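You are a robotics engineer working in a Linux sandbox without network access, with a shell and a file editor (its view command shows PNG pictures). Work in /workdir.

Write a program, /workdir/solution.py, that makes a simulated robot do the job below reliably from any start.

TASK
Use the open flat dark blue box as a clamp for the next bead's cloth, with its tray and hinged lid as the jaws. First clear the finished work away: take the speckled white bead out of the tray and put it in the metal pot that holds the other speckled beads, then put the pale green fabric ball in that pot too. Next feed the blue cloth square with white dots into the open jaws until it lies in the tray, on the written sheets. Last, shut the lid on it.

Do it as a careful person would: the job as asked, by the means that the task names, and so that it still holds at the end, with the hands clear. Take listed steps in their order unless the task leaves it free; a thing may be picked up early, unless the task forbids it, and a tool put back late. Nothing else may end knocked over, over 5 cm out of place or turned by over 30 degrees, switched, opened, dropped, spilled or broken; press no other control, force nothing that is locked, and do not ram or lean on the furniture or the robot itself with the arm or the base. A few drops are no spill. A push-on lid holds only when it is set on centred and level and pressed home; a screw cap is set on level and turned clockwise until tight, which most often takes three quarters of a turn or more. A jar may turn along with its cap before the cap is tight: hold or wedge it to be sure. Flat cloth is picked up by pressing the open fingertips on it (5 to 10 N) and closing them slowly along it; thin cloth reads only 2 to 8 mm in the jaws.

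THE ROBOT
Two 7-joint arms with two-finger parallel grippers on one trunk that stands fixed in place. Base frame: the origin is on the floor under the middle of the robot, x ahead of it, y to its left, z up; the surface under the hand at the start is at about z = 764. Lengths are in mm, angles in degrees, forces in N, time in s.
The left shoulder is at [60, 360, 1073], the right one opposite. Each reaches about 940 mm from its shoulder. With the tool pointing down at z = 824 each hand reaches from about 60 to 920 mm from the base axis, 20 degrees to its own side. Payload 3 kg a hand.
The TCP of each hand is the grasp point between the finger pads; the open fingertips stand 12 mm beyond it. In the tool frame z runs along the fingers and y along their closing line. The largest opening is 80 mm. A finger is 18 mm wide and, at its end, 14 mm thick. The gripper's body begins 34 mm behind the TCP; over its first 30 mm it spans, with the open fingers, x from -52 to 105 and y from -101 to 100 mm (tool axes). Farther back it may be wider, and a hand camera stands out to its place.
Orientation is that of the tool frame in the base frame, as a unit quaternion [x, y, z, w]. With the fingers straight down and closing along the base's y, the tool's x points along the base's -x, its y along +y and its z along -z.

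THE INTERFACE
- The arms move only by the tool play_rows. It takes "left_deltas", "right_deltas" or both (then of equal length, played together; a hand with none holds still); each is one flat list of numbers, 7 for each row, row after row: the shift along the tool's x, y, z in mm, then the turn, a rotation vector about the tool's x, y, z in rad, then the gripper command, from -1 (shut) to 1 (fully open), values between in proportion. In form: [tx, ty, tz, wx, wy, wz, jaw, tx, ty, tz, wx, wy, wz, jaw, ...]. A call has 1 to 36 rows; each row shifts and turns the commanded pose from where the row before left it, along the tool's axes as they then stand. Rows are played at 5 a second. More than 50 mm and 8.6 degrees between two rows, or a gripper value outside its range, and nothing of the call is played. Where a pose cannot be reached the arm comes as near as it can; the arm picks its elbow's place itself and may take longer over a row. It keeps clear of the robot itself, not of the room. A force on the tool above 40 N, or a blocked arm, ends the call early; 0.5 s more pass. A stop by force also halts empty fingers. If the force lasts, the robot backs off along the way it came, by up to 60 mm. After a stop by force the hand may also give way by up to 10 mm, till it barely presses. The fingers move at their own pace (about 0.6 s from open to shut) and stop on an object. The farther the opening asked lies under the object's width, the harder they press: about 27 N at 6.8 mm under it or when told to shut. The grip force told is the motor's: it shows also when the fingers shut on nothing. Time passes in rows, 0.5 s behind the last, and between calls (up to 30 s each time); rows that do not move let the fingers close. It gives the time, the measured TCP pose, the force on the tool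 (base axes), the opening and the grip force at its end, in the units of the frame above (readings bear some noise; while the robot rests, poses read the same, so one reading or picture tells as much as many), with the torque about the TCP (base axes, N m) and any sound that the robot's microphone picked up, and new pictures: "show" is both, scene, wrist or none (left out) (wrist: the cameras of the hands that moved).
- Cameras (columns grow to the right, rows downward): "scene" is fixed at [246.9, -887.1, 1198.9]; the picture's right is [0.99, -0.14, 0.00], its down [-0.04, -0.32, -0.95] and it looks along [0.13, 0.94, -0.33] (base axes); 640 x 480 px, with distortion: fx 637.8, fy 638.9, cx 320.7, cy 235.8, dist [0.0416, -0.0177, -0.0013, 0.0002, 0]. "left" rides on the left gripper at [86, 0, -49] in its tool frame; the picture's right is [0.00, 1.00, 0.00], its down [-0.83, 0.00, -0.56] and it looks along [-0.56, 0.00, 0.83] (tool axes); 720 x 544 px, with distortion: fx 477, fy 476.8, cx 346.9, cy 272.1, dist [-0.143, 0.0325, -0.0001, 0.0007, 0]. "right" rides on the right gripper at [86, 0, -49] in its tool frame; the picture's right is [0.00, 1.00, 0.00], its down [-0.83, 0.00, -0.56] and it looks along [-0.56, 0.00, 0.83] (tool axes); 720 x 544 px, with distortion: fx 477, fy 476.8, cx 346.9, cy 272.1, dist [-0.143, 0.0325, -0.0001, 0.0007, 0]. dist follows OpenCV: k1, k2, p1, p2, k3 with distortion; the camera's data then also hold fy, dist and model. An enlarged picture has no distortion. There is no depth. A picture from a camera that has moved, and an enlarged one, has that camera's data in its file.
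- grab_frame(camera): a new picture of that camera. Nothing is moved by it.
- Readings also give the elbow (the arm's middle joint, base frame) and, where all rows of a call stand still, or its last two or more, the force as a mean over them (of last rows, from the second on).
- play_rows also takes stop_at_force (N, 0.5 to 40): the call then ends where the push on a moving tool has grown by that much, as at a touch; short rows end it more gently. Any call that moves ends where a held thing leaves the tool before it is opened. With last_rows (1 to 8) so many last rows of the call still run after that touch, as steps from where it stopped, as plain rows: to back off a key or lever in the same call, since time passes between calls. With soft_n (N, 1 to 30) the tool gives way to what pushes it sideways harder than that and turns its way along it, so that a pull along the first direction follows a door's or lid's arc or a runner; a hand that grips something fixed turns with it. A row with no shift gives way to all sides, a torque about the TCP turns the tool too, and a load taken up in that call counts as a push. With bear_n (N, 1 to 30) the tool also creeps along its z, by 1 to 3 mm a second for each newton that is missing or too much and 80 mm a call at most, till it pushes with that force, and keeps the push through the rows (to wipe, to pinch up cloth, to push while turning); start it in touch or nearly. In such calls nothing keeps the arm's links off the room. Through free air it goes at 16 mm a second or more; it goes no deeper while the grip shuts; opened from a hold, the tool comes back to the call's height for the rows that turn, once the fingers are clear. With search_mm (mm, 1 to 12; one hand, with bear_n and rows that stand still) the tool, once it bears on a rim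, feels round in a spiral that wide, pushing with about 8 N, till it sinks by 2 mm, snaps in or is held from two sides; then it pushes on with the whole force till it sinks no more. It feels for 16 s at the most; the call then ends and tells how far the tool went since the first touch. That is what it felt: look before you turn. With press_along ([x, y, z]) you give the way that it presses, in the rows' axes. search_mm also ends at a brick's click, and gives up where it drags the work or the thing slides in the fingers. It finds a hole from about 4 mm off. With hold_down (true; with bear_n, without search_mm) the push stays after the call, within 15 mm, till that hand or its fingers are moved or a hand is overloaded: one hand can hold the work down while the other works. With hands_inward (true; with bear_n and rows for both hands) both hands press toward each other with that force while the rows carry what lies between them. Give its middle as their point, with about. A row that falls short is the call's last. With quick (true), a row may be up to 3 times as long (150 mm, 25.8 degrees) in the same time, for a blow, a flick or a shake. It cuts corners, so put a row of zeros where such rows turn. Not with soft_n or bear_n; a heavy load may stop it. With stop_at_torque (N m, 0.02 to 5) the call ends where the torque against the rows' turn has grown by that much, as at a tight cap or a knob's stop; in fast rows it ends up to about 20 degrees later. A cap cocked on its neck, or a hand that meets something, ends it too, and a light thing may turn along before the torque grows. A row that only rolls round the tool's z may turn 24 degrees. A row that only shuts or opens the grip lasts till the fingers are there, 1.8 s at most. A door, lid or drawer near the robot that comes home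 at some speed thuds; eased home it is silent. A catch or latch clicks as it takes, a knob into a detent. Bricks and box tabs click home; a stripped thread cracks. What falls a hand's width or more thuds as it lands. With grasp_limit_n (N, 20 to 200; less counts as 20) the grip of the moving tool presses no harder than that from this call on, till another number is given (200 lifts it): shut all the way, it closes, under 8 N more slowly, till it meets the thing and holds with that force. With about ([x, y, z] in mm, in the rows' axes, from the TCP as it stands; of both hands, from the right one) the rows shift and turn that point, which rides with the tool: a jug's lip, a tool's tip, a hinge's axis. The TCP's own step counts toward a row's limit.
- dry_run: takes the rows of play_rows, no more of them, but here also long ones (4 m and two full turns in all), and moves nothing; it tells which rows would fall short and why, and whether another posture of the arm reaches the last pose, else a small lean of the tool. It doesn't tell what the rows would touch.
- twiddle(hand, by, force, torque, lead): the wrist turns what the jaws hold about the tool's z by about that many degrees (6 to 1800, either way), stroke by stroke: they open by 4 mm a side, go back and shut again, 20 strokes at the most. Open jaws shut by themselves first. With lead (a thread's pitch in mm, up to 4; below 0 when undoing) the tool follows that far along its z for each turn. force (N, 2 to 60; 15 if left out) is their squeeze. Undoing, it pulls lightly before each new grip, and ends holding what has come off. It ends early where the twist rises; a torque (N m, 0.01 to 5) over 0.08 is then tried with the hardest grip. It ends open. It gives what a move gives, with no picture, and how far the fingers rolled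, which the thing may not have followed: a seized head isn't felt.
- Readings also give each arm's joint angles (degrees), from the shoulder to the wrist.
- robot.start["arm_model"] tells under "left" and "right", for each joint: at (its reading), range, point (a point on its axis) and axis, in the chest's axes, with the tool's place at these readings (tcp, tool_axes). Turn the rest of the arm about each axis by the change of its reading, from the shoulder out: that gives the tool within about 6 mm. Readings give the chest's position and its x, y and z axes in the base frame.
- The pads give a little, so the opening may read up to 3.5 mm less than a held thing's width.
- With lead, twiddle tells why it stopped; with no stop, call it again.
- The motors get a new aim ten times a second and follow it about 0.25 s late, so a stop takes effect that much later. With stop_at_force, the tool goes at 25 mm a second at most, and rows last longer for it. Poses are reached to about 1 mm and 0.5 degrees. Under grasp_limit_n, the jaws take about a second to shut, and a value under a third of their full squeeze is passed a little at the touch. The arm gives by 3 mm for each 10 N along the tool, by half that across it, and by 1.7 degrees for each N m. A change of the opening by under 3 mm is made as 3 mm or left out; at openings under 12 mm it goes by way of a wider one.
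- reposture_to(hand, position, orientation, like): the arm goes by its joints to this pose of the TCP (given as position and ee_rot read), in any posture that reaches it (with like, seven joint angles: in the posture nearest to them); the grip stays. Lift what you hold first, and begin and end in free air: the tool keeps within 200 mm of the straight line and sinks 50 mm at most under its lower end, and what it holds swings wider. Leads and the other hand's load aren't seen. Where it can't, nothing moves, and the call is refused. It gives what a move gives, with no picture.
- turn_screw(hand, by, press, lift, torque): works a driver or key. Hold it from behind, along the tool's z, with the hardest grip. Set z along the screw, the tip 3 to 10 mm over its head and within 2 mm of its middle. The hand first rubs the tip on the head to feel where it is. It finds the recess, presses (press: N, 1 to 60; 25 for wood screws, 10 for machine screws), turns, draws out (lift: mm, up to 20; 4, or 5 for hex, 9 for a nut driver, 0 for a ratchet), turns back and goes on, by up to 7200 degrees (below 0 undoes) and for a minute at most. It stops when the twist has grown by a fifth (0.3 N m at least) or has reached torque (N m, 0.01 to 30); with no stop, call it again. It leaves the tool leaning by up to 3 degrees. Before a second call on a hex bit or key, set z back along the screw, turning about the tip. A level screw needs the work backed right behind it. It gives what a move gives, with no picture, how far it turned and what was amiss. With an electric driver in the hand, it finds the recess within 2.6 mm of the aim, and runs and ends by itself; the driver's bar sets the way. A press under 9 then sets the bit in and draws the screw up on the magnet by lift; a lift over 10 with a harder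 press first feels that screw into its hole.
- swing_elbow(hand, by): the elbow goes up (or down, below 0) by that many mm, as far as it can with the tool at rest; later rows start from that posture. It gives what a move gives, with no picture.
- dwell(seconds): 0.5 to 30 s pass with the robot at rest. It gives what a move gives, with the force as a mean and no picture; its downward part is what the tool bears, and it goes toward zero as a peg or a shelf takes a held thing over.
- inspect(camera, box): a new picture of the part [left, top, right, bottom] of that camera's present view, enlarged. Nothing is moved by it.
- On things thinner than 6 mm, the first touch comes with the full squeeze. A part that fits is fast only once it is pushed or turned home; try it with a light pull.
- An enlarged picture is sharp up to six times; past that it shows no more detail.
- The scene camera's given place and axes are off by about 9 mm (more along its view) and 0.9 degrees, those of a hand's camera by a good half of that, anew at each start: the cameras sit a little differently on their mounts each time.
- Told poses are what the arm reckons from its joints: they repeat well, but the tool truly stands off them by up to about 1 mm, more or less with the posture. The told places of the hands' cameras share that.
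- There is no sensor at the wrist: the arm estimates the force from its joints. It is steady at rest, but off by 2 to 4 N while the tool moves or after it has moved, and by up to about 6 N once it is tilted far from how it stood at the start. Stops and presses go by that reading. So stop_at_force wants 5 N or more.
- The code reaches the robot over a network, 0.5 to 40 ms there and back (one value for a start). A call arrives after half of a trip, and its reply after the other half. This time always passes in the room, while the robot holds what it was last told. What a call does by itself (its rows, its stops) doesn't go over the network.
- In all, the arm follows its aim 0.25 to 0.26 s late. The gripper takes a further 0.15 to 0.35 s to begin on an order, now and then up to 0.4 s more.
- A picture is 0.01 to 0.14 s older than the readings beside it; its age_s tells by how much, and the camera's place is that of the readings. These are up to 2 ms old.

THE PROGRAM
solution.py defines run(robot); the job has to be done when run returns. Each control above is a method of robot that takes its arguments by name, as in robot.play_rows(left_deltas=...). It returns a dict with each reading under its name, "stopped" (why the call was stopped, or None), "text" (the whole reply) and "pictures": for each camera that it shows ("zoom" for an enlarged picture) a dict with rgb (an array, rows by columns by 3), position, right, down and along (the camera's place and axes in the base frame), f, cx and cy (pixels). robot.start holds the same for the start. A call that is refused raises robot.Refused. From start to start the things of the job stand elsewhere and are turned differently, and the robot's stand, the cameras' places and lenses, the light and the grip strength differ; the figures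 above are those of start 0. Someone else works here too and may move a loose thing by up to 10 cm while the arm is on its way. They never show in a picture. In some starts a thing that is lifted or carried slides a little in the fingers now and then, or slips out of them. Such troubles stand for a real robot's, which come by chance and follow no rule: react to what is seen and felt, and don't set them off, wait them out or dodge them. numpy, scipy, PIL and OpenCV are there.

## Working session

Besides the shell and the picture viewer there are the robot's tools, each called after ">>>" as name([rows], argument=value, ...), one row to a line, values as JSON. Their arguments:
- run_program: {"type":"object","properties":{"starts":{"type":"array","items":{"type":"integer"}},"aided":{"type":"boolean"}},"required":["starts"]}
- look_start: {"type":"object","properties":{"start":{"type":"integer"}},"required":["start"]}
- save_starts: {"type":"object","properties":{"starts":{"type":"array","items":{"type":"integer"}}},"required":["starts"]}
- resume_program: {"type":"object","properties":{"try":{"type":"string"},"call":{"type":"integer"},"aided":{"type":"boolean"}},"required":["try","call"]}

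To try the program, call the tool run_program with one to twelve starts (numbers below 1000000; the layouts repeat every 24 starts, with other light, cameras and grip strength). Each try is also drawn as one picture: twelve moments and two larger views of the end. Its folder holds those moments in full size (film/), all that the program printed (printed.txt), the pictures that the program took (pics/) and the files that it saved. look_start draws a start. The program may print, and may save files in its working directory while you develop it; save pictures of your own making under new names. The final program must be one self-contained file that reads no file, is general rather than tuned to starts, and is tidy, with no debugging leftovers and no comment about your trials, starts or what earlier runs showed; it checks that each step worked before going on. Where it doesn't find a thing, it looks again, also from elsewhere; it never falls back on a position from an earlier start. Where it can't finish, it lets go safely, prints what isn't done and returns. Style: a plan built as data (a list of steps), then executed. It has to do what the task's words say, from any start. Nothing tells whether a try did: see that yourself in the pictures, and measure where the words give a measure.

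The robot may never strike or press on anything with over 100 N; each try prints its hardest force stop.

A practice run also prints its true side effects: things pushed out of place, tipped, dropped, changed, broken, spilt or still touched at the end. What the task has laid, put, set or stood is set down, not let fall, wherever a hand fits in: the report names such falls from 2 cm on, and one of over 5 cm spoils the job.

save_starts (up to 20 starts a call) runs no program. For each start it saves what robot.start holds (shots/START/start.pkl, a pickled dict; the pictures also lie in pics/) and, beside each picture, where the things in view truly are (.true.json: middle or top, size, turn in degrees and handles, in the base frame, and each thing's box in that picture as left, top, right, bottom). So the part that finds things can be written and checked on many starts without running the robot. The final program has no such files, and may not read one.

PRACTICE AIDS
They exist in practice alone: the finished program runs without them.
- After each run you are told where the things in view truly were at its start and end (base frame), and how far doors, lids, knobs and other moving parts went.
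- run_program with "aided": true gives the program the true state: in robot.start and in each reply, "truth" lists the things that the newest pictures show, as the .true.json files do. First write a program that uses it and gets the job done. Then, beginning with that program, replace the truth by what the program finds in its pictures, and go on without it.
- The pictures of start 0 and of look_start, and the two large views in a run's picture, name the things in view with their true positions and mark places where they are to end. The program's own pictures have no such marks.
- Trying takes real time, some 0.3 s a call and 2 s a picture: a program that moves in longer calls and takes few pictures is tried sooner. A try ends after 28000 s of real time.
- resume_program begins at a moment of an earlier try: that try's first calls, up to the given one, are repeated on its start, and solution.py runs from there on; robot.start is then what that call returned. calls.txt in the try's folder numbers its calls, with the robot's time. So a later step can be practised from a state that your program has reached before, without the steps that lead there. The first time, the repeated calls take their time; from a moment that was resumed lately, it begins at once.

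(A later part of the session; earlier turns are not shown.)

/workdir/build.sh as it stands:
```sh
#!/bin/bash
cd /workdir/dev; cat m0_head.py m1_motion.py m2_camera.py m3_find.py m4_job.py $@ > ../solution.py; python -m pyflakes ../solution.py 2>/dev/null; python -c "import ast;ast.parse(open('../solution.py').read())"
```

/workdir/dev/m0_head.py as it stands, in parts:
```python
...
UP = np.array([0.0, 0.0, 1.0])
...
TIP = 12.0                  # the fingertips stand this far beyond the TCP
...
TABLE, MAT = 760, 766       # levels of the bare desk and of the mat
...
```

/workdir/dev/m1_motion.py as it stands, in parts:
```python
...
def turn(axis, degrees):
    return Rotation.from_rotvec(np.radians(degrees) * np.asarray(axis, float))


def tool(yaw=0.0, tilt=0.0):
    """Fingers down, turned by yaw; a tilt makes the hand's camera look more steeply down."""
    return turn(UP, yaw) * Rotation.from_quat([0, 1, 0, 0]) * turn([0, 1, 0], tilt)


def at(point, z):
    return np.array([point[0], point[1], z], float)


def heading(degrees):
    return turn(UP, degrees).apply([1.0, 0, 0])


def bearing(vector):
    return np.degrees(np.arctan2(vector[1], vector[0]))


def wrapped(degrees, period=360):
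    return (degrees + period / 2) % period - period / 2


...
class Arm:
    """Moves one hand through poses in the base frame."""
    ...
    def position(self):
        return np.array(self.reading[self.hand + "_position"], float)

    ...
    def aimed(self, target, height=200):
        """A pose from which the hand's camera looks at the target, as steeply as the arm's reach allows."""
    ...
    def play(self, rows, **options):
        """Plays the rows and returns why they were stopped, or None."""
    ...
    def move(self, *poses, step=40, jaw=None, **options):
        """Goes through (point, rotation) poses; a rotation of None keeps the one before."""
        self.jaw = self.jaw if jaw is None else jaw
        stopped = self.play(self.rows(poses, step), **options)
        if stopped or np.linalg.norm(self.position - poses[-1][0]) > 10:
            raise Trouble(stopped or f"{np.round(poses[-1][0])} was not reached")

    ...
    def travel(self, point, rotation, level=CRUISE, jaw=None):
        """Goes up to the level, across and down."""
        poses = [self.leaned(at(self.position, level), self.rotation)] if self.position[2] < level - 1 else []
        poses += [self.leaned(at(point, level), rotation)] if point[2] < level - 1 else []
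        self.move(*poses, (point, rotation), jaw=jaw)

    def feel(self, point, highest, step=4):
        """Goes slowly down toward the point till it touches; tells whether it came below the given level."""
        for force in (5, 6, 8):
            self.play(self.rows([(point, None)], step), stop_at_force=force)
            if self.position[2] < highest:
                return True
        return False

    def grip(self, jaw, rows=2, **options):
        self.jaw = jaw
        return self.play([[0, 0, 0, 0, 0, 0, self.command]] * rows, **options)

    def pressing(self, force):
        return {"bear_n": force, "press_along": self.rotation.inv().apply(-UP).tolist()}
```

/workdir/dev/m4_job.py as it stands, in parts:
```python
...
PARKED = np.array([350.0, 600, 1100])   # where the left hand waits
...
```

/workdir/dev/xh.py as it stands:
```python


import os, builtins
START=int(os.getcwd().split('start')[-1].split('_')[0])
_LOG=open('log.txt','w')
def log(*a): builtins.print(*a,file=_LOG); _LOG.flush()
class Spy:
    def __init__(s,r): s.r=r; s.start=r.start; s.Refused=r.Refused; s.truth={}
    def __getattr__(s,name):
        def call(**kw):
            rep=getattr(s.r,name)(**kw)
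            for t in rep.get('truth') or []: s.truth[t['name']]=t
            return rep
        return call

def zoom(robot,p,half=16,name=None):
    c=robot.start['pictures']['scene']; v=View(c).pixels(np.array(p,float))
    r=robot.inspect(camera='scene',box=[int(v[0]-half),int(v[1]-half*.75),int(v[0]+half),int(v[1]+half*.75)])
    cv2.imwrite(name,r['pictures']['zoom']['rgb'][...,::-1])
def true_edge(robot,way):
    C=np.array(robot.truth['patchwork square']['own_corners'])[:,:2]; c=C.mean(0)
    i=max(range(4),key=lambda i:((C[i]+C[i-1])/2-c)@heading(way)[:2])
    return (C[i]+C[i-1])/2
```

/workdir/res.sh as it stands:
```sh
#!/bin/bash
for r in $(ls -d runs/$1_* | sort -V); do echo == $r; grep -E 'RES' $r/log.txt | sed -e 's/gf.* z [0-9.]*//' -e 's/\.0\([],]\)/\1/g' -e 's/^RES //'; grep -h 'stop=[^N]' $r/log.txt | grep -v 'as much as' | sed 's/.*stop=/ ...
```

>>> run_program(starts=[48,49,50,75], aided=true)

```text
start 48: the program ran to its end; ended at 161 s after 97 calls; force stops 0; side effects: none; picture: runs/027_start48/film.png
truly, at the start (base frame, mm): finished fabric bead middle [388.0, 141.0, 777.0], turned -91.0 degrees; pot of finished beads middle [271.0, -281.0, 790.0], turned -91.0 degrees; fabric ball middle [655.0, 31.0, 781.0], turned -90.0 degrees; patchwork square middle [370.0, 390.0, 760.0], its own corners [[311.0, 441.0, 760.0], [319.0, 331.0, 760.0], [429.0, 339.0, 760.0], [421.0, 449.0, 760.0]], 100% lying open; flat box for recipe sheets middle [410.0, 170.0, 766.0], turned -90.0 degrees; lid of the recipe box middle [502.0, 170.0, 837.0], turned to 110.0 degrees (shut 0.0, open 110.0); stray fabric scrap middle [634.0, -9.0, 766.0], its own corners [[628.0, 5.0, 766.0], [627.0, -17.0, 766.0], [639.0, -18.0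, 766.0], [640.0, -7.0, 766.0]], 100% lying open; leather thimble middle [666.0, -25.0, 772.0], turned -82.0 degrees; recipe sheet middle [410.0, 170.0, 764.0], its own corners [[351.0, 234.0, 764.0], [354.0, 104.0, 764.0], [469.0, 106.0, 764.0], [466.0, 236.0, 764.0]], 100% lying open; recipe sheet middle [410.0, 170.0, 764.0], its own corners [[354.0, 236.0, 764.0], [351.0, 106.0, 764.0], [466.0, 104.0, 764.0], [469.0, 234.0, 764.0]], 100% lying open; fabric scrap middle [681.0, -69.0, 766.0], its own corners [[677.0, -68.0, 766.0], [677.0, -72.0, 766.0], [686.0, -69.0, 766.0], [682.0, -65.0, 766.0]], 100% lying open; fabric scrap middle [680.0, -76.0, 766.0], its own corners [[677.0, -71.0, 766.0], [675.0, -81.0, 766.0], [682.0, -84.0, 766.0], [685.0, -70.0, 767.0]], 100% lying open; fabric scrap middle [688.0, -64.0, 766.0], its own corners [[685.0, -60.0, 766.0], [685.0, -69.0, 766.0], [690.0, -68.0, 766.0], [692.0, -59.0, 766.0]], 100% lying open; fabric scrap middle [685.0, -81.0, 766.0], its own corners [[683.0, -77.0, 767.0], [681.0, -85.0, 766.0], [687.0, -86.0, 766.0], [689.0, -77.0, 766.0]], 100% lying open; fabric scrap middle [695.0, -74.0, 766.0], its own corners [[686.0, -69.0, 767.0], [684.0, -78.0, 766.0], [703.0, -79.0, 766.0], [709.0, -70.0, 766.0]], 100% lying open; fabric scrap middle [698.0, -58.0, 766.0], its own corners [[693.0, -57.0, 766.0], [693.0, -62.0, 766.0], [703.0, -62.0, 766.0], [702.0, -52.0, 766.0]], 100% lying open
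truly, at the end (base frame, mm): finished fabric bead middle [287.0, -295.0, 789.0], turned -87.0 degrees; pot of finished beads middle [271.0, -281.0, 790.0], turned -91.0 degrees; fabric ball middle [257.0, -286.0, 800.0], turned -168.0 degrees; patchwork square middle [409.0, 169.0, 766.0], its own corners [[348.0, 210.0, 765.0], [393.0, 134.0, 765.0], [456.0, 121.0, 772.0], [453.0, 225.0, 765.0]], 82% lying open; flat box for recipe sheets middle [411.0, 170.0, 766.0], turned -90.0 degrees; lid of the recipe box middle [409.0, 170.0, 773.0], turned to -0.0 degrees (shut 0.0, open 110.0); recipe sheet middle [411.0, 170.0, 764.0], its own corners [[352.0, 234.0, 764.0], [355.0, 104.0, 764.0], [470.0, 106.0, 764.0], [467.0, 236.0, 764.0]], 100% lying open; recipe sheet middle [411.0, 170.0, 764.0], its own corners [[354.0, 236.0, 764.0], [352.0, 106.0, 764.0], [467.0, 104.0, 764.0], [469.0, 234.0, 764.0]], 100% lying open; frosted craft mat middle [685.0, 101.0, 765.0], turned -90.0 degrees; stray fabric scrap middle [634.0, -9.0, 766.0], its own corners [[628.0, 5.0, 766.0], [627.0, -17.0, 766.0], [639.0, -18.0, 766.0], [640.0, -7.0, 766.0]], 100% lying open; stray fabric scrap middle [710.0, 76.0, 766.0], its own corners [[699.0, 81.0, 766.0], [696.0, 75.0, 766.0], [728.0, 70.0, 766.0], [717.0, 80.0, 766.0]], 100% lying open; leather thimble middle [666.0, -25.0, 772.0], turned -82.0 degrees; long darning needle middle [762.0, 249.0, 817.0], turned 56.0 degrees; thread spool middle [757.0, 119.0, 791.0], turned 134.0 degrees; glass-headed pin middle [781.0, 249.0, 809.0], turned 107.0 degrees; stray fabric scrap middle [733.0, 9.0, 766.0], its own corners [[727.0, 11.0, 766.0], [732.0, 4.0, 766.0], [739.0, 7.0, 767.0], [735.0, 17.0, 766.0]], 100% lying open
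truly, parts that move: lid of the recipe box turns from 0 (shut) to 110 (open) degrees: 110 at the start, -0 to 110 on the way, -0 at the end; bail of the pot of finished beads turns from 0 (shut) to 165 (open) degrees: -0 at the start, -0 to -0 on the way, -0 at the end; sewing box lid turns from 0 (shut) to 93 (open) degrees: -0 at the start, -0 to -0 on the way, -0 at the end; top drawer of the notions chest slides from 0 (shut) to 140 (open) mm: 0 at the start, 0 to 0 on the way, 0 at the end; second drawer of the notions chest slides from 0 (shut) to 140 (open) mm: 0 at the start, 0 to 0 on the way, 0 at the end; bail of the small aluminium pot turns from 0 (shut) to 165 (open) degrees: -0 at the start, -0 to -0 on the way, -0 at the end; third drawer of the notions chest slides from 0 (shut) to 140 (open) mm: 0 at the start, 0 to 0 on the way, 0 at the end; craft scale tare button slides from 0 (shut) to 2 (open) mm: -0 at the start, -0 to -0 on the way, -0 at the end
The job is done.

start 49: the program ran to its end; ended at 181 s after 112 calls; force stops 0; side effects: none; picture: runs/027_start49/film.png
truly, at the start (base frame, mm): finished fabric bead middle [388.0, 41.0, 777.0], turned -91.0 degrees; pot of finished beads middle [333.0, -426.0, 790.0], turned 64.0 degrees; fabric ball middle [655.0, -70.0, 781.0], turned -90.0 degrees; patchwork square middle [370.0, 290.0, 760.0], its own corners [[311.0, 341.0, 760.0], [319.0, 231.0, 760.0], [429.0, 239.0, 760.0], [421.0, 349.0, 760.0]], 100% lying open; flat box for recipe sheets middle [410.0, 70.0, 766.0], turned -90.0 degrees; lid of the recipe box middle [502.0, 70.0, 837.0], turned to 110.0 degrees (shut 0.0, open 110.0); sewing box lid middle [641.0, -381.0, 813.0], turned to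 -0.0 degrees (shut 0.0, open 93.0); bail of the small aluminium pot middle [775.0, -256.0, 828.0], turned to -0.0 degrees (shut 0.0, open 165.0); long darning needle middle [762.0, 149.0, 817.0], turned 56.0 degrees; sewing box middle [642.0, -381.0, 785.0], turned -91.0 degrees; fabric scrap middle [680.0, -176.0, 766.0], its own corners [[677.0, -171.0, 766.0], [675.0, -181.0, 766.0], [682.0, -184.0, 766.0], [685.0, -170.0, 767.0]], 100% lying open; bail of the pot of finished beads middle [355.0, -381.0, 822.0], turned to -0.0 degrees (shut 0.0, open 165.0); fabric scrap middle [685.0, -181.0, 766.0], its own corners [[683.0, -177.0, 767.0], [681.0, -185.0, 766.0], [687.0, -186.0, 766.0], [689.0, -177.0, 766.0]], 100% lying open; fabric scrap middle [681.0, -169.0, 766.0], its own corners [[677.0, -168.0, 766.0], [677.0, -172.0, 766.0], [686.0, -170.0, 766.0], [682.0, -165.0, 766.0]], 100% lying open; recipe sheet middle [410.0, 70.0, 764.0], its own corners [[351.0, 134.0, 764.0], [354.0, 4.0, 764.0], [469.0, 6.0, 764.0], [466.0, 136.0, 764.0]], 100% lying open; recipe sheet middle [410.0, 70.0, 764.0], its own corners [[354.0, 136.0, 764.0], [351.0, 6.0, 764.0], [466.0, 4.0, 764.0], [469.0, 134.0, 764.0]], 100% lying open
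truly, at the end (base frame, mm): finished fabric bead middle [323.0, -440.0, 794.0], turned -103.0 degrees; pot of finished beads middle [333.0, -426.0, 790.0], turned 64.0 degrees; fabric ball middle [343.0, -415.0, 800.0], turned 161.0 degrees; flat box for recipe sheets middle [410.0, 70.0, 766.0], turned -90.0 degrees; lid of the recipe box middle [408.0, 70.0, 773.0], turned to -0.0 degrees (shut 0.0, open 110.0); recipe sheet middle [410.0, 70.0, 764.0], its own corners [[351.0, 134.0, 764.0], [353.0, 4.0, 764.0], [468.0, 6.0, 764.0], [466.0, 136.0, 764.0]], 100% lying open; recipe sheet middle [410.0, 70.0, 764.0], its own corners [[354.0, 136.0, 764.0], [351.0, 6.0, 764.0], [466.0, 4.0, 764.0], [468.0, 134.0, 764.0]], 100% lying open; frosted craft mat middle [685.0, 0.0, 765.0], turned -90.0 degrees; stray fabric scrap middle [634.0, -109.0, 766.0], its own corners [[628.0, -95.0, 766.0], [627.0, -117.0, 766.0], [639.0, -118.0, 766.0], [640.0, -107.0, 766.0]], 100% lying open; stray fabric scrap middle [710.0, -24.0, 766.0], its own corners [[699.0, -19.0, 766.0], [696.0, -25.0, 766.0], [728.0, -30.0, 766.0], [717.0, -21.0, 766.0]], 100% lying open; leather thimble middle [666.0, -125.0, 772.0], turned -82.0 degrees; long darning needle middle [762.0, 149.0, 817.0], turned 56.0 degrees; thread spool middle [757.0, 19.0, 791.0], turned 134.0 degrees; glass-headed pin middle [781.0, 148.0, 809.0], turned 107.0 degrees; glass-headed pin middle [779.0, 191.0, 808.0], turned -99.0 degrees; stray fabric scrap middle [733.0, -91.0, 766.0], its own corners [[727.0, -90.0, 766.0], [732.0, -96.0, 766.0], [739.0, -93.0, 767.0], [735.0, -83.0, 766.0]], 100% lying open
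truly, parts that move: lid of the recipe box turns from 0 (shut) to 110 (open) degrees: 110 at the start, -0 to 110 on the way, -0 at the end; sewing box lid turns from 0 (shut) to 93 (open) degrees: -0 at the start, -0 to -0 on the way, -0 at the end; bail of the small aluminium pot turns from 0 (shut) to 165 (open) degrees: -0 at the start, -0 to -0 on the way, -0 at the end; bail of the pot of finished beads turns from 0 (shut) to 165 (open) degrees: -0 at the start, -0 to -0 on the way, -0 at the end; second drawer of the notions chest slides from 0 (shut) to 140 (open) mm: 0 at the start, 0 to 0 on the way, 0 at the end; top drawer of the notions chest slides from 0 (shut) to 140 (open) mm: 0 at the start, 0 to 0 on the way, 0 at the end
feed the dotted cloth into the tray: the cloth was not caught
The job is done.

start 50: the program ran to its end; ended at 166 s after 102 calls; force stops 0; side effects: none; picture: runs/027_start50/film.png
truly, at the start (base frame, mm): finished fabric bead middle [388.0, 91.0, 777.0], turned -91.0 degrees; pot of finished beads middle [385.0, -292.0, 790.0], turned -155.0 degrees; fabric ball middle [655.0, -19.0, 781.0], turned -90.0 degrees; patchwork square middle [370.0, 340.0, 760.0], its own corners [[311.0, 391.0, 760.0], [319.0, 281.0, 760.0], [429.0, 289.0, 760.0], [421.0, 399.0, 760.0]], 100% lying open; flat box for recipe sheets middle [410.0, 120.0, 766.0], turned -90.0 degrees; lid of the recipe box middle [502.0, 120.0, 837.0], turned to 110.0 degrees (shut 0.0, open 110.0); stray fabric scrap middle [634.0, -59.0, 766.0], its own corners [[628.0, -45.0, 766.0], [627.0, -67.0, 766.0], [639.0, -68.0, 766.0], [640.0, -57.0, 766.0]], 100% lying open; leather thimble middle [666.0, -75.0, 772.0], turned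 -82.0 degrees; bail of the small aluminium pot middle [775.0, -206.0, 828.0], turned to -0.0 degrees (shut 0.0, open 165.0); fabric scrap middle [680.0, -126.0, 766.0], its own corners [[677.0, -121.0, 766.0], [675.0, -131.0, 766.0], [682.0, -134.0, 766.0], [685.0, -120.0, 767.0]], 100% lying open; fabric scrap middle [681.0, -119.0, 766.0], its own corners [[677.0, -118.0, 766.0], [677.0, -122.0, 766.0], [686.0, -119.0, 766.0], [682.0, -115.0, 766.0]], 100% lying open; fabric scrap middle [685.0, -131.0, 766.0], its own corners [[683.0, -127.0, 767.0], [681.0, -135.0, 766.0], [687.0, -136.0, 766.0], [689.0, -127.0, 766.0]], 100% lying open; fabric scrap middle [688.0, -114.0, 766.0], its own corners [[685.0, -110.0, 766.0], [685.0, -119.0, 766.0], [690.0, -118.0, 766.0], [692.0, -109.0, 766.0]], 100% lying open; fabric scrap middle [695.0, -124.0, 766.0], its own corners [[686.0, -119.0, 767.0], [684.0, -128.0, 766.0], [703.0, -129.0, 766.0], [709.0, -120.0, 766.0]], 100% lying open; fabric scrap middle [698.0, -108.0, 766.0], its own corners [[693.0, -107.0, 766.0], [693.0, -112.0, 766.0], [703.0, -112.0, 766.0], [702.0, -102.0, 766.0]], 100% lying open; fabric scrap middle [699.0, -116.0, 766.0], its own corners [[690.0, -111.0, 766.0], [687.0, -121.0, 766.0], [710.0, -122.0, 766.0], [710.0, -110.0, 766.0]], 100% lying open
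truly, at the end (base frame, mm): finished fabric bead middle [369.0, -284.0, 793.0], turned -115.0 degrees; pot of finished beads middle [385.0, -292.0, 790.0], turned -154.0 degrees; fabric ball middle [399.0, -287.0, 801.0], turned -163.0 degrees; patchwork square middle [391.0, 120.0, 768.0], its own corners [[430.0, 139.0, 771.0], [392.0, 113.0, 768.0], [356.0, 81.0, 772.0], [426.0, 81.0, 769.0]], 44% lying open; flat box for recipe sheets middle [410.0, 120.0, 766.0], turned -90.0 degrees; lid of the recipe box middle [409.0, 120.0, 773.0], turned to -0.0 degrees (shut 0.0, open 110.0); recipe sheet middle [410.0, 120.0, 764.0], its own corners [[351.0, 184.0, 764.0], [354.0, 54.0, 764.0], [469.0, 56.0, 764.0], [466.0, 186.0, 764.0]], 100% lying open; recipe sheet middle [410.0, 120.0, 764.0], its own corners [[354.0, 186.0, 764.0], [351.0, 56.0, 764.0], [466.0, 54.0, 764.0], [468.0, 184.0, 764.0]], 100% lying open; frosted craft mat middle [685.0, 51.0, 765.0], turned -90.0 degrees; stray fabric scrap middle [634.0, -59.0, 766.0], its own corners [[628.0, -45.0, 766.0], [627.0, -67.0, 766.0], [639.0, -68.0, 766.0], [640.0, -57.0, 766.0]], 100% lying open; stray fabric scrap middle [710.0, 26.0, 766.0], its own corners [[699.0, 31.0, 766.0], [696.0, 25.0, 766.0], [728.0, 20.0, 766.0], [717.0, 30.0, 766.0]], 100% lying open; leather thimble middle [666.0, -75.0, 772.0], turned -82.0 degrees; long darning needle middle [762.0, 199.0, 817.0], turned 56.0 degrees; thread spool middle [757.0, 69.0, 791.0], turned 134.0 degrees; stray fabric scrap middle [733.0, -41.0, 766.0], its own corners [[727.0, -39.0, 766.0], [732.0, -46.0, 766.0], [739.0, -43.0, 767.0], [735.0, -33.0, 766.0]], 100% lying open; pincushion middle [775.0, 218.0, 788.0], turned -90.0 degrees
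truly, parts that move: lid of the recipe box turns from 0 (shut) to 110 (open) degrees: 110 at the start, -0 to 110 on the way, -0 at the end; bail of the small aluminium pot turns from 0 (shut) to 165 (open) degrees: -0 at the start, -0 to -0 on the way, -0 at the end; bail of the pot of finished beads turns from 0 (shut) to 165 (open) degrees: -0 at the start, -0 to -0 on the way, -0 at the end; sewing box lid turns from 0 (shut) to 93 (open) degrees: -0 at the start, -0 to -0 on the way, -0 at the end; top drawer of the notions chest slides from 0 (shut) to 140 (open) mm: 0 at the start, 0 to 0 on the way, 0 at the end; craft scale tare button slides from 0 (shut) to 2 (open) mm: -0 at the start, -0 to -0 on the way, -0 at the end
feed the dotted cloth into the tray: the cloth has slipped out
The job is done.

start 75: the program ran to its end; ended at 172 s after 105 calls; force stops 0; side effects: none; picture: runs/027_start75/film.png
truly, at the start (base frame, mm): finished fabric bead middle [388.0, 41.0, 777.0], turned -91.0 degrees; pot of finished beads middle [330.0, -231.0, 790.0], turned 144.0 degrees; fabric ball middle [655.0, -70.0, 781.0], turned -90.0 degrees; patchwork square middle [370.0, 290.0, 760.0], its own corners [[311.0, 341.0, 760.0], [319.0, 231.0, 760.0], [429.0, 239.0, 760.0], [421.0, 349.0, 760.0]], 100% lying open; flat box for recipe sheets middle [410.0, 70.0, 766.0], turned -90.0 degrees; lid of the recipe box middle [502.0, 70.0, 837.0], turned to 110.0 degrees (shut 0.0, open 110.0); scrap bowl middle [740.0, 355.0, 782.0], turned -90.0 degrees; sewing box lid middle [641.0, -381.0, 813.0], turned to -0.0 degrees (shut 0.0, open 93.0); finished fabric bead middle [705.0, 477.0, 773.0], turned -90.0 degrees; bail of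 the small aluminium pot middle [775.0, -256.0, 828.0], turned to -0.0 degrees (shut 0.0, open 165.0); glass-headed pin middle [761.0, 183.0, 809.0], turned -47.0 degrees; glass-headed pin middle [752.0, 166.0, 808.0], turned 4.0 degrees; top drawer of the notions chest middle [681.0, -560.0, 945.0], slid to 0.0 (shut 0.0, open 140.0); glass-headed pin middle [779.0, 191.0, 808.0], turned -99.0 degrees; craft scale tare button middle [674.0, 580.0, 779.0], slid to -0.0 (shut 0.0, open 2.0); long darning needle middle [762.0, 149.0, 817.0], turned 56.0 degrees
truly, at the end (base frame, mm): finished fabric bead middle [349.0, -228.0, 791.0], turned -131.0 degrees; pot of finished beads middle [330.0, -231.0, 790.0], turned 144.0 degrees; fabric ball middle [295.0, -239.0, 798.0], turned -9.0 degrees; flat box for recipe sheets middle [410.0, 70.0, 766.0], turned -90.0 degrees; lid of the recipe box middle [409.0, 70.0, 773.0], turned to -0.0 degrees (shut 0.0, open 110.0); recipe sheet middle [410.0, 70.0, 764.0], its own corners [[351.0, 134.0, 764.0], [354.0, 4.0, 764.0], [469.0, 6.0, 764.0], [466.0, 136.0, 764.0]], 100% lying open; recipe sheet middle [410.0, 70.0, 764.0], its own corners [[354.0, 136.0, 764.0], [352.0, 6.0, 764.0], [467.0, 4.0, 764.0], [469.0, 134.0, 764.0]], 100% lying open; frosted craft mat middle [685.0, 0.0, 765.0], turned -90.0 degrees; stray fabric scrap middle [634.0, -109.0, 766.0], its own corners [[628.0, -95.0, 766.0], [627.0, -117.0, 766.0], [639.0, -118.0, 766.0], [640.0, -107.0, 766.0]], 100% lying open; stray fabric scrap middle [710.0, -24.0, 766.0], its own corners [[699.0, -19.0, 766.0], [696.0, -25.0, 766.0], [728.0, -30.0, 766.0], [717.0, -21.0, 766.0]], 100% lying open; glass-headed pin middle [752.0, 166.0, 808.0], turned 4.0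 degrees; bail of the pot of finished beads middle [289.0, -201.0, 822.0], turned to -0.0 degrees (shut 0.0, open 165.0); leather thimble middle [666.0, -125.0, 772.0], turned -82.0 degrees; long darning needle middle [762.0, 149.0, 817.0], turned 56.0 degrees; thread spool middle [757.0, 19.0, 791.0], turned 134.0 degrees; glass-headed pin middle [761.0, 183.0, 809.0], turned -47.0 degrees
truly, parts that move: lid of the recipe box turns from 0 (shut) to 110 (open) degrees: 110 at the start, -0 to 110 on the way, -0 at the end; sewing box lid turns from 0 (shut) to 93 (open) degrees: -0 at the start, -0 to -0 on the way, -0 at the end; bail of the small aluminium pot turns from 0 (shut) to 165 (open) degrees: -0 at the start, -0 to -0 on the way, -0 at the end; top drawer of the notions chest slides from 0 (shut) to 140 (open) mm: 0 at the start, 0 to 0 on the way, 0 at the end; craft scale tare button slides from 0 (shut) to 2 (open) mm: -0 at the start, -0 to -0 on the way, -0 at the end; bail of the pot of finished beads turns from 0 (shut) to 165 (open) degrees: -0 at the start, -0 to -0 on the way, -0 at the end
feed the dotted cloth into the tray: the cloth was not caught
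feed the dotted cloth into the tray: the cloth was not caught
The job is done.
```

```bash
cd /workdir; ./res.sh 027
```

```text
== runs/027_start48
MOVED dotted cloth [369.3 388.9] 4.1 was [370.3 373.9]
shifted
MOVED dotted cloth [369.8 438.3] 3.3 was [369.3 388.9]
MOVED dotted cloth [389.3 353.9] 3.4 was [369.8 438.3]
pinch [391.7 314.2] 3 49 gap 1.7
tail None
in tray True 0.66 [60.7 53. ] (0.82, 780.0)
lid felt at 786.2
The job is done.
== runs/027_start49
shifted
MOVED dotted cloth [381.  215.7] 3.9 was [370.2 290.9]
MOVED dotted cloth [389.8 257.1] 3.9 was [381.  215.7]
pinch [392.5 217.1] 4 49 gap 0.0
feed the dotted cloth into the tray: the cloth was not caught
in tray False 0.69 [ 73.7 215.4] (0.87, 761.0)
MOVED dotted cloth [391.2 237.9] 3.0 was [389.8 257.1]
pinch [391.6 231.5] 3 49 gap 1.8
tail 21.8
in tray True 0.4 [52.4 67.9] (0.54, 776.0)
lid felt at 786.1
The job is done.
== runs/027_start50
pinch [372.8 300.9] 4 49 gap 1.6
tail None
SLIP [  1.   38.7 831.4] 0.0
feed the dotted cloth into the tray: the cloth has slipped out
in tray False 0.6 [ 63.7 106.2] (0.71, 787.0)
MOVED dotted cloth [421.1 180.3] 6.7 was [369.9 341.2]
pinch [381.1 212.3] 86 56 gap 1.6
in tray True 0.33 [54.7 41.5] (0.41, 786.0)
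lid felt at 786.3
The job is done.
== runs/027_start75
pinch [371.6 291.1] -26 56 gap 0.0
feed the dotted cloth into the tray: the cloth was not caught
in tray False 0.26 [ 78.4 225.8] (0.65, 760.0)
pinch [371.4 291.9] 64 56 gap 0.0
feed the dotted cloth into the tray: the cloth was not caught
in tray False 0.13 [ 69.5 223.1] (0.39, 766.0)
pinch [371.3 292.9] 35 56 gap 2.2
in tray True 0.11 [35.9 23. ] (0.2, 771.0)
lid felt at 786.0
The job is done.
```

```bash
cd /workdir; cat > dev/x6.py <<'E'

BASE=dict(d=31,off=0,run=10,bear=9,r0=0,slow=6,pitch=0)
VARIANTS=[dict(r0=1.5),dict(r0=3),dict(r0=1.5,bear=20),dict(bear=20)]
def probe(robot,arm,n,way,d,off,run,bear,r0,slow,pitch):
    T=lambda: robot.truth['patchwork square']
    C=np.array(T()['own_corners'])[:,:2]; cc=C.mean(0)
    i=max(range(4),key=lambda i:((C[i]+C[i-1])/2-cc)@heading(way)[:2]); m=(C[i]+C[i-1])/2
    way=way+wrapped(bearing(C[i]-C[i-1])-way,90); was=(T()['top_z'],T()['lies_open'])
    g=d+run; R0=tool(wrapped(way+90-45,180)+45,pitch); ax=heading(way+90)
    point=at(m,TABLE+TIP)+heading(way)*(g/2-d)+ax*off
    arm.move((point+30*UP,turn(ax,r0)*R0),(point+10*UP,None),jaw=g)
    arm.feel(point-6*UP,point[2]+6,step=2); arm.grip(g,5,**arm.pressing(bear)); z0=arm.position[2]; tq=np.array(arm.reading['right_ft_torque'])@ax
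    def pic(k):
        r=robot.inspect(camera='right',box=[200,280,500,544]); cv2.imwrite(f'z{n}{k}.png',r['pictures']['zoom']['rgb'][...,::-1]); return T()['top_z']-760
    arm.jaw=0; arm.play([[0,0,0,0,0,0,x/40-1] for x in (list(np.arange(g-slow,3.5,-slow)) if slow else [])+[0,0]],grasp_limit_n=200,**arm.pressing(bear))
    arm.grip(0); top=pic(0); gap=arm.gap; z1=arm.position[2]
    arm.grip(g,2,**arm.pressing(9)); arm.move((at(arm.position,810),R0),show='wrist')
    return was,z0,z1,'tq',round(tq,2),'top',top,'gap',gap
def run(robot):
    robot=Spy(robot); arm=Arm(robot,'right'); Arm(robot,'left').move((PARKED,tool()))
    arm.travel(*arm.aimed(np.array([370.,290,760]))); robot.grab_frame(camera='right'); arm.move((np.array([370.,290,830]),tool()))
    for n,way in enumerate([-90,90,180,0]):
        k=(n+START//24)%len(VARIANTS)
        try: log('T',n,'V',k,*probe(robot,arm,n,way,**{**BASE,**VARIANTS[k]}))
        except Trouble as t: log(t)
    arm.move((np.array([250.,200,1000]),tool(0,-50))); 
E
./build.sh xh.py x6.py
```

```text
(no output)
```

>>> run_program(starts=[27,52,80,97], aided=true)

```text
start 27: the program crashed; ended at 64 s after 37 calls; force stops 0; side effects: none; picture: runs/028_start27/film.png
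truly, at the start (base frame, mm): finished fabric bead middle [388.0, 41.0, 777.0], turned -91.0 degrees; pot of finished beads middle [330.0, -231.0, 790.0], turned 144.0 degrees; fabric ball middle [655.0, -69.0, 781.0], turned -90.0 degrees; patchwork square middle [370.0, 290.0, 760.0], its own corners [[311.0, 341.0, 760.0], [319.0, 231.0, 760.0], [429.0, 239.0, 760.0], [421.0, 349.0, 760.0]], 100% lying open; flat box for recipe sheets middle [410.0, 70.0, 766.0], turned -90.0 degrees; lid of the recipe box middle [502.0, 70.0, 837.0], turned to 110.0 degrees (shut 0.0, open 110.0); bail of the small aluminium pot middle [775.0, -256.0, 828.0], turned to -0.0 degrees (shut 0.0, open 165.0); threaded needle middle [654.0, -78.0, 787.0], turned 83.0 degrees; leather thimble middle [666.0, -125.0, 772.0], turned -82.0 degrees; glass-headed pin middle [761.0, 183.0, 809.0], turned -47.0 degrees; small aluminium pot middle [771.0, -205.0, 796.0], turned -85.0 degrees; glass-headed pin middle [752.0, 166.0, 808.0], turned 4.0 degrees; fabric scrap middle [681.0, -169.0, 766.0], its own corners [[677.0, -168.0, 766.0], [677.0, -172.0, 766.0], [686.0, -169.0, 766.0], [682.0, -165.0, 766.0]], 100% lying open; fabric scrap middle [688.0, -164.0, 766.0], its own corners [[685.0, -160.0, 766.0], [685.0, -169.0, 766.0], [690.0, -168.0, 766.0], [692.0, -159.0, 766.0]], 100% lying open; fabric scrap middle [680.0, -176.0, 766.0], its own corners [[677.0, -171.0, 766.0], [675.0, -181.0, 766.0], [682.0, -184.0, 766.0], [685.0, -170.0, 767.0]], 100% lying open; fabric scrap middle [698.0, -158.0, 766.0], its own corners [[693.0, -157.0, 766.0], [693.0, -162.0, 766.0], [703.0, -162.0, 766.0], [702.0, -152.0, 766.0]], 100% lying open
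truly, at the end (base frame, mm): finished fabric bead middle [388.0, 41.0, 777.0], turned -91.0 degrees; pot of finished beads middle [330.0, -231.0, 790.0], turned 144.0 degrees; fabric ball middle [655.0, -69.0, 781.0], turned -90.0 degrees; patchwork square middle [387.0, 285.0, 761.0], its own corners [[334.0, 313.0, 776.0], [347.0, 235.0, 760.0], [448.0, 258.0, 760.0], [413.0, 338.0, 760.0]], 60% lying open; flat box for recipe sheets middle [410.0, 70.0, 766.0], turned -90.0 degrees; lid of the recipe box middle [502.0, 70.0, 837.0], turned to 110.0 degrees (shut 0.0, open 110.0); recipe sheet middle [410.0, 70.0, 764.0], its own corners [[351.0, 134.0, 764.0], [354.0, 4.0, 764.0], [469.0, 6.0, 764.0], [466.0, 136.0, 764.0]], 100% lying open; recipe sheet middle [410.0, 70.0, 764.0], its own corners [[354.0, 136.0, 764.0], [351.0, 6.0, 764.0], [466.0, 4.0, 764.0], [469.0, 134.0, 764.0]], 100% lying open; bail of the pot of finished beads middle [289.0, -201.0, 822.0], turned to -0.0 degrees (shut 0.0, open 165.0)
truly, parts that move: lid of the recipe box turns from 0 (shut) to 110 (open) degrees: 110 at the start, 110 to 110 on the way, 110 at the end; bail of the small aluminium pot turns from 0 (shut) to 165 (open) degrees: -0 at the start, -0 to -0 on the way, -0 at the end; craft scale tare button slides from 0 (shut) to 2 (open) mm: -0 at the start, -0 to -0 on the way, -0 at the end; bail of the pot of finished beads turns from 0 (shut) to 165 (open) degrees: -0 at the start, -0 to -0 on the way, -0 at the end
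Traceback (most recent call last):
  File "solution.py", line 956, in run
    arm.move((np.array([250.,200,1000]),tool(0,-50)));
    ~~~~~~~~^^^^^^^^^^^^^^^^^^^^^^^^^^^^^^^^^^^^^^^^^
  File "solution.py", line 154, in move
    raise Trouble(stopped or f"{np.round(poses[-1][0])} was not reached")
<run_path>.Trouble: [ 250.  200. 1000.] was not reached

start 52: the program crashed; ended at 60 s after 37 calls; force stops 0; side effects: none; picture: runs/028_start52/film.png
truly, at the start (base frame, mm): finished fabric bead middle [388.0, 41.0, 777.0], turned -91.0 degrees; pot of finished beads middle [306.0, -409.0, 790.0], turned 168.0 degrees; fabric ball middle [655.0, -69.0, 781.0], turned -90.0 degrees; patchwork square middle [370.0, 290.0, 760.0], its own corners [[311.0, 341.0, 760.0], [319.0, 231.0, 760.0], [429.0, 239.0, 760.0], [421.0, 349.0, 760.0]], 100% lying open; flat box for recipe sheets middle [410.0, 70.0, 766.0], turned -90.0 degrees; lid of the recipe box middle [502.0, 70.0, 837.0], turned to 110.0 degrees (shut 0.0, open 110.0); glass-headed pin middle [752.0, 166.0, 808.0], turned 4.0 degrees; glass-headed pin middle [761.0, 183.0, 809.0], turned -47.0 degrees; glass-headed pin middle [779.0, 191.0, 808.0], turned -99.0 degrees; long darning needle middle [762.0, 149.0, 817.0], turned 56.0 degrees; scrap bowl middle [740.0, 355.0, 782.0], turned -90.0 degrees; glass-headed pin middle [793.0, 178.0, 809.0], turned -150.0 degrees; glass-headed pin middle [781.0, 149.0, 809.0], turned 107.0 degrees; glass-headed pin middle [797.0, 159.0, 808.0], turned 159.0 degrees; pincushion middle [775.0, 168.0, 788.0], turned -90.0 degrees; recipe sheet middle [410.0, 70.0, 764.0], its own corners [[351.0, 134.0, 764.0], [354.0, 4.0, 764.0], [469.0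, 6.0, 764.0], [466.0, 136.0, 764.0]], 100% lying open
truly, at the end (base frame, mm): finished fabric bead middle [388.0, 41.0, 777.0], turned -91.0 degrees; pot of finished beads middle [306.0, -409.0, 790.0], turned 168.0 degrees; fabric ball middle [655.0, -69.0, 781.0], turned -90.0 degrees; patchwork square middle [372.0, 317.0, 761.0], its own corners [[320.0, 357.0, 770.0], [332.0, 263.0, 760.0], [427.0, 288.0, 761.0], [410.0, 372.0, 760.0]], 69% lying open; flat box for recipe sheets middle [410.0, 70.0, 766.0], turned -90.0 degrees; lid of the recipe box middle [502.0, 70.0, 837.0], turned to 110.0 degrees (shut 0.0, open 110.0); recipe sheet middle [410.0, 70.0, 764.0], its own corners [[351.0, 134.0, 764.0], [354.0, 4.0, 764.0], [469.0, 6.0, 764.0], [466.0, 136.0, 764.0]], 100% lying open; recipe sheet middle [410.0, 70.0, 764.0], its own corners [[354.0, 136.0, 764.0], [351.0, 6.0, 764.0], [466.0, 4.0, 764.0], [469.0, 134.0, 764.0]], 100% lying open
truly, parts that move: lid of the recipe box turns from 0 (shut) to 110 (open) degrees: 110 at the start, 110 to 110 on the way, 110 at the end; craft scale tare button slides from 0 (shut) to 2 (open) mm: -0 at the start, -0 to -0 on the way, -0 at the end
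Traceback (most recent call last):
  File "solution.py", line 956, in run
    arm.move((np.array([250.,200,1000]),tool(0,-50)));
    ~~~~~~~~^^^^^^^^^^^^^^^^^^^^^^^^^^^^^^^^^^^^^^^^^
  File "solution.py", line 154, in move
    raise Trouble(stopped or f"{np.round(poses[-1][0])} was not reached")
<run_path>.Trouble: [ 250.  200. 1000.] was not reached

start 80: the program crashed; ended at 56 s after 37 calls; force stops 0; side effects: none; picture: runs/028_start80/film.png
truly, at the start (base frame, mm): finished fabric bead middle [388.0, 41.0, 777.0], turned -91.0 degrees; pot of finished beads middle [335.0, -367.0, 790.0], turned -29.0 degrees; fabric ball middle [655.0, -70.0, 781.0], turned -90.0 degrees; patchwork square middle [370.0, 290.0, 760.0], its own corners [[311.0, 341.0, 760.0], [319.0, 231.0, 760.0], [429.0, 239.0, 760.0], [421.0, 349.0, 760.0]], 100% lying open; flat box for recipe sheets middle [410.0, 70.0, 766.0], turned -90.0 degrees; lid of the recipe box middle [502.0, 70.0, 837.0], turned to 110.0 degrees (shut 0.0, open 110.0); glass-headed pin middle [761.0, 183.0, 809.0], turned -47.0 degrees; glass-headed pin middle [752.0, 166.0, 808.0], turned 4.0 degrees; glass-headed pin middle [779.0, 191.0, 808.0], turned -99.0 degrees; scrap bowl middle [740.0, 355.0, 782.0], turned -90.0 degrees; long darning needle middle [762.0, 149.0, 817.0], turned 56.0 degrees; glass-headed pin middle [793.0, 178.0, 809.0], turned -150.0 degrees; glass-headed pin middle [781.0, 148.0, 809.0], turned 107.0 degrees; glass-headed pin middle [797.0, 159.0, 808.0], turned 159.0 degrees; pincushion middle [775.0, 168.0, 788.0], turned -90.0 degrees; lid middle [880.0, 330.0, 839.0], turned -90.0 degrees
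truly, at the end (base frame, mm): finished fabric bead middle [388.0, 41.0, 777.0], turned -91.0 degrees; pot of finished beads middle [335.0, -367.0, 790.0], turned -29.0 degrees; fabric ball middle [655.0, -70.0, 781.0], turned -90.0 degrees; patchwork square middle [395.0, 305.0, 762.0], its own corners [[366.0, 357.0, 763.0], [357.0, 257.0, 760.0], [436.0, 285.0, 773.0], [422.0, 349.0, 765.0]], 57% lying open; flat box for recipe sheets middle [410.0, 70.0, 766.0], turned -90.0 degrees; lid of the recipe box middle [502.0, 70.0, 837.0], turned to 110.0 degrees (shut 0.0, open 110.0); recipe sheet middle [410.0, 70.0, 764.0], its own corners [[351.0, 134.0, 764.0], [354.0, 4.0, 764.0], [469.0, 6.0, 764.0], [466.0, 136.0, 764.0]], 100% lying open; recipe sheet middle [410.0, 70.0, 764.0], its own corners [[354.0, 136.0, 764.0], [351.0, 6.0, 764.0], [466.0, 4.0, 764.0], [469.0, 134.0, 764.0]], 100% lying open
truly, parts that move: lid of the recipe box turns from 0 (shut) to 110 (open) degrees: 110 at the start, 110 to 110 on the way, 110 at the end; sewing box lid turns from 0 (shut) to 93 (open) degrees: -0 at the start, -0 to -0 on the way, -0 at the end; top drawer of the notions chest slides from 0 (shut) to 140 (open) mm: 0 at the start, 0 to 0 on the way, 0 at the end; bail of the small aluminium pot turns from 0 (shut) to 165 (open) degrees: -0 at the start, -0 to -0 on the way, -0 at the end; bail of the pot of finished beads turns from 0 (shut) to 165 (open) degrees: -0 at the start, -0 to -0 on the way, -0 at the end; second drawer of the notions chest slides from 0 (shut) to 140 (open) mm: 0 at the start, 0 to 0 on the way, 0 at the end; craft scale tare button slides from 0 (shut) to 2 (open) mm: -0 at the start, -0 to -0 on the way, -0 at the end
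Traceback (most recent call last):
  File "solution.py", line 956, in run
    arm.move((np.array([250.,200,1000]),tool(0,-50)));
    ~~~~~~~~^^^^^^^^^^^^^^^^^^^^^^^^^^^^^^^^^^^^^^^^^
  File "solution.py", line 154, in move
    raise Trouble(stopped or f"{np.round(poses[-1][0])} was not reached")
<run_path>.Trouble: [ 250.  200. 1000.] was not reached

start 97: the program crashed; ended at 60 s after 37 calls; force stops 0; side effects: none; picture: runs/028_start97/film.png
truly, at the start (base frame, mm): finished fabric bead middle [388.0, 41.0, 777.0], turned -91.0 degrees; pot of finished beads middle [333.0, -426.0, 790.0], turned 64.0 degrees; fabric ball middle [655.0, -70.0, 781.0], turned -90.0 degrees; patchwork square middle [370.0, 290.0, 760.0], its own corners [[311.0, 341.0, 760.0], [319.0, 231.0, 760.0], [429.0, 239.0, 760.0], [421.0, 349.0, 760.0]], 100% lying open; flat box for recipe sheets middle [410.0, 70.0, 766.0], turned -90.0 degrees; lid of the recipe box middle [502.0, 70.0, 837.0], turned to 110.0 degrees (shut 0.0, open 110.0); long darning needle middle [762.0, 149.0, 817.0], turned 56.0 degrees; glass-headed pin middle [779.0, 191.0, 808.0], turned -99.0 degrees; glass-headed pin middle [781.0, 148.0, 809.0], turned 107.0 degrees; glass-headed pin middle [793.0, 178.0, 809.0], turned -150.0 degrees; glass-headed pin middle [797.0, 159.0, 808.0], turned 159.0 degrees; scrap bowl middle [740.0, 355.0, 782.0], turned -90.0 degrees; pincushion middle [775.0, 168.0, 788.0], turned -90.0 degrees; bail of the pot of finished beads middle [355.0, -381.0, 822.0], turned to -0.0 degrees (shut 0.0, open 165.0); recipe sheet middle [410.0, 70.0, 764.0], its own corners [[351.0, 134.0, 764.0], [354.0, 4.0, 764.0], [469.0, 6.0, 764.0], [466.0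, 136.0, 764.0]], 100% lying open; recipe sheet middle [410.0, 70.0, 764.0], its own corners [[354.0, 136.0, 764.0], [351.0, 6.0, 764.0], [466.0, 4.0, 764.0], [469.0, 134.0, 764.0]], 100% lying open
truly, at the end (base frame, mm): finished fabric bead middle [388.0, 41.0, 777.0], turned -91.0 degrees; pot of finished beads middle [333.0, -426.0, 790.0], turned 64.0 degrees; fabric ball middle [655.0, -70.0, 781.0], turned -90.0 degrees; patchwork square middle [355.0, 281.0, 761.0], its own corners [[297.0, 310.0, 774.0], [345.0, 229.0, 760.0], [410.0, 267.0, 760.0], [394.0, 326.0, 760.0]], 53% lying open; flat box for recipe sheets middle [410.0, 70.0, 766.0], turned -90.0 degrees; lid of the recipe box middle [502.0, 70.0, 837.0], turned to 110.0 degrees (shut 0.0, open 110.0); recipe sheet middle [410.0, 70.0, 764.0], its own corners [[351.0, 134.0, 764.0], [354.0, 4.0, 764.0], [469.0, 6.0, 764.0], [466.0, 136.0, 764.0]], 100% lying open; recipe sheet middle [410.0, 70.0, 764.0], its own corners [[354.0, 136.0, 764.0], [351.0, 6.0, 764.0], [466.0, 4.0, 764.0], [469.0, 134.0, 764.0]], 100% lying open
truly, parts that move: lid of the recipe box turns from 0 (shut) to 110 (open) degrees: 110 at the start, 110 to 110 on the way, 110 at the end; bail of the pot of finished beads turns from 0 (shut) to 165 (open) degrees: -0 at the start, -0 to -0 on the way, -0 at the end; sewing box lid turns from 0 (shut) to 93 (open) degrees: -0 at the start, -0 to -0 on the way, -0 at the end; bail of the small aluminium pot turns from 0 (shut) to 165 (open) degrees: -0 at the start, -0 to -0 on the way, -0 at the end; craft scale tare button slides from 0 (shut) to 2 (open) mm: -0 at the start, -0 to -0 on the way, -0 at the end
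Traceback (most recent call last):
  File "solution.py", line 956, in run
    arm.move((np.array([250.,200,1000]),tool(0,-50)));
    ~~~~~~~~^^^^^^^^^^^^^^^^^^^^^^^^^^^^^^^^^^^^^^^^^
  File "solution.py", line 154, in move
    raise Trouble(stopped or f"{np.round(poses[-1][0])} was not reached")
<run_path>.Trouble: [ 250.  200. 1000.] was not reached
```

```bash
cd /workdir; cat runs/028_*/log.txt | sed -e 's/\.0\b//g' | sort -k4,4 -k2,2
```

```text
T 0 V 0 (760, 1) 772.7 773 tq -0.48 top 7 gap 1.6
T 1 V 0 (766, 0.91) 773 773.2 tq -0.09 top 15 gap 1.4
T 2 V 0 (774, 0.81) 773.3 772.9 tq -0.14 top 14 gap 0
T 3 V 0 (777, 0.73) 773.1 773.2 tq -0.08 top 16 gap 0
T 0 V 1 (760, 1) 773.6 773.2 tq -0.31 top 0 gap 0
T 1 V 1 (767, 0.9) 773.5 773 tq -0.23 top 16 gap 1.6
T 2 V 1 (767, 0.78) 774.2 773.3 tq -0.06 top 7 gap 0
T 3 V 1 (773, 0.75) 773.4 772.8 tq -0.31 top 15 gap 0
T 0 V 2 (760, 1) 772.3 772.9 tq -0.51 top 19 gap 1.6
T 1 V 2 (760, 1) 772.9 773.3 tq -0.4 top 22 gap 1.8
T 2 V 2 (772, 0.82) 773.4 773.2 tq -0.58 top 14 gap 0
T 3 V 2 (767, 0.77) 773.4 773.3 tq -0.21 top 17 gap 1.8
T 0 V 3 (760, 1) 772.9 773.1 tq 0.51 top 12 gap 1.8
T 1 V 3 (774, 0.92) 772.6 772.9 tq 0.63 top 14 gap 1.8
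T 2 V 3 (766, 0.89) 772.7 773.1 tq 0.46 top 19 gap 1.8
T 3 V 3 (774, 0.7) 773.1 773.2 tq 0.64 top 14 gap 4
```

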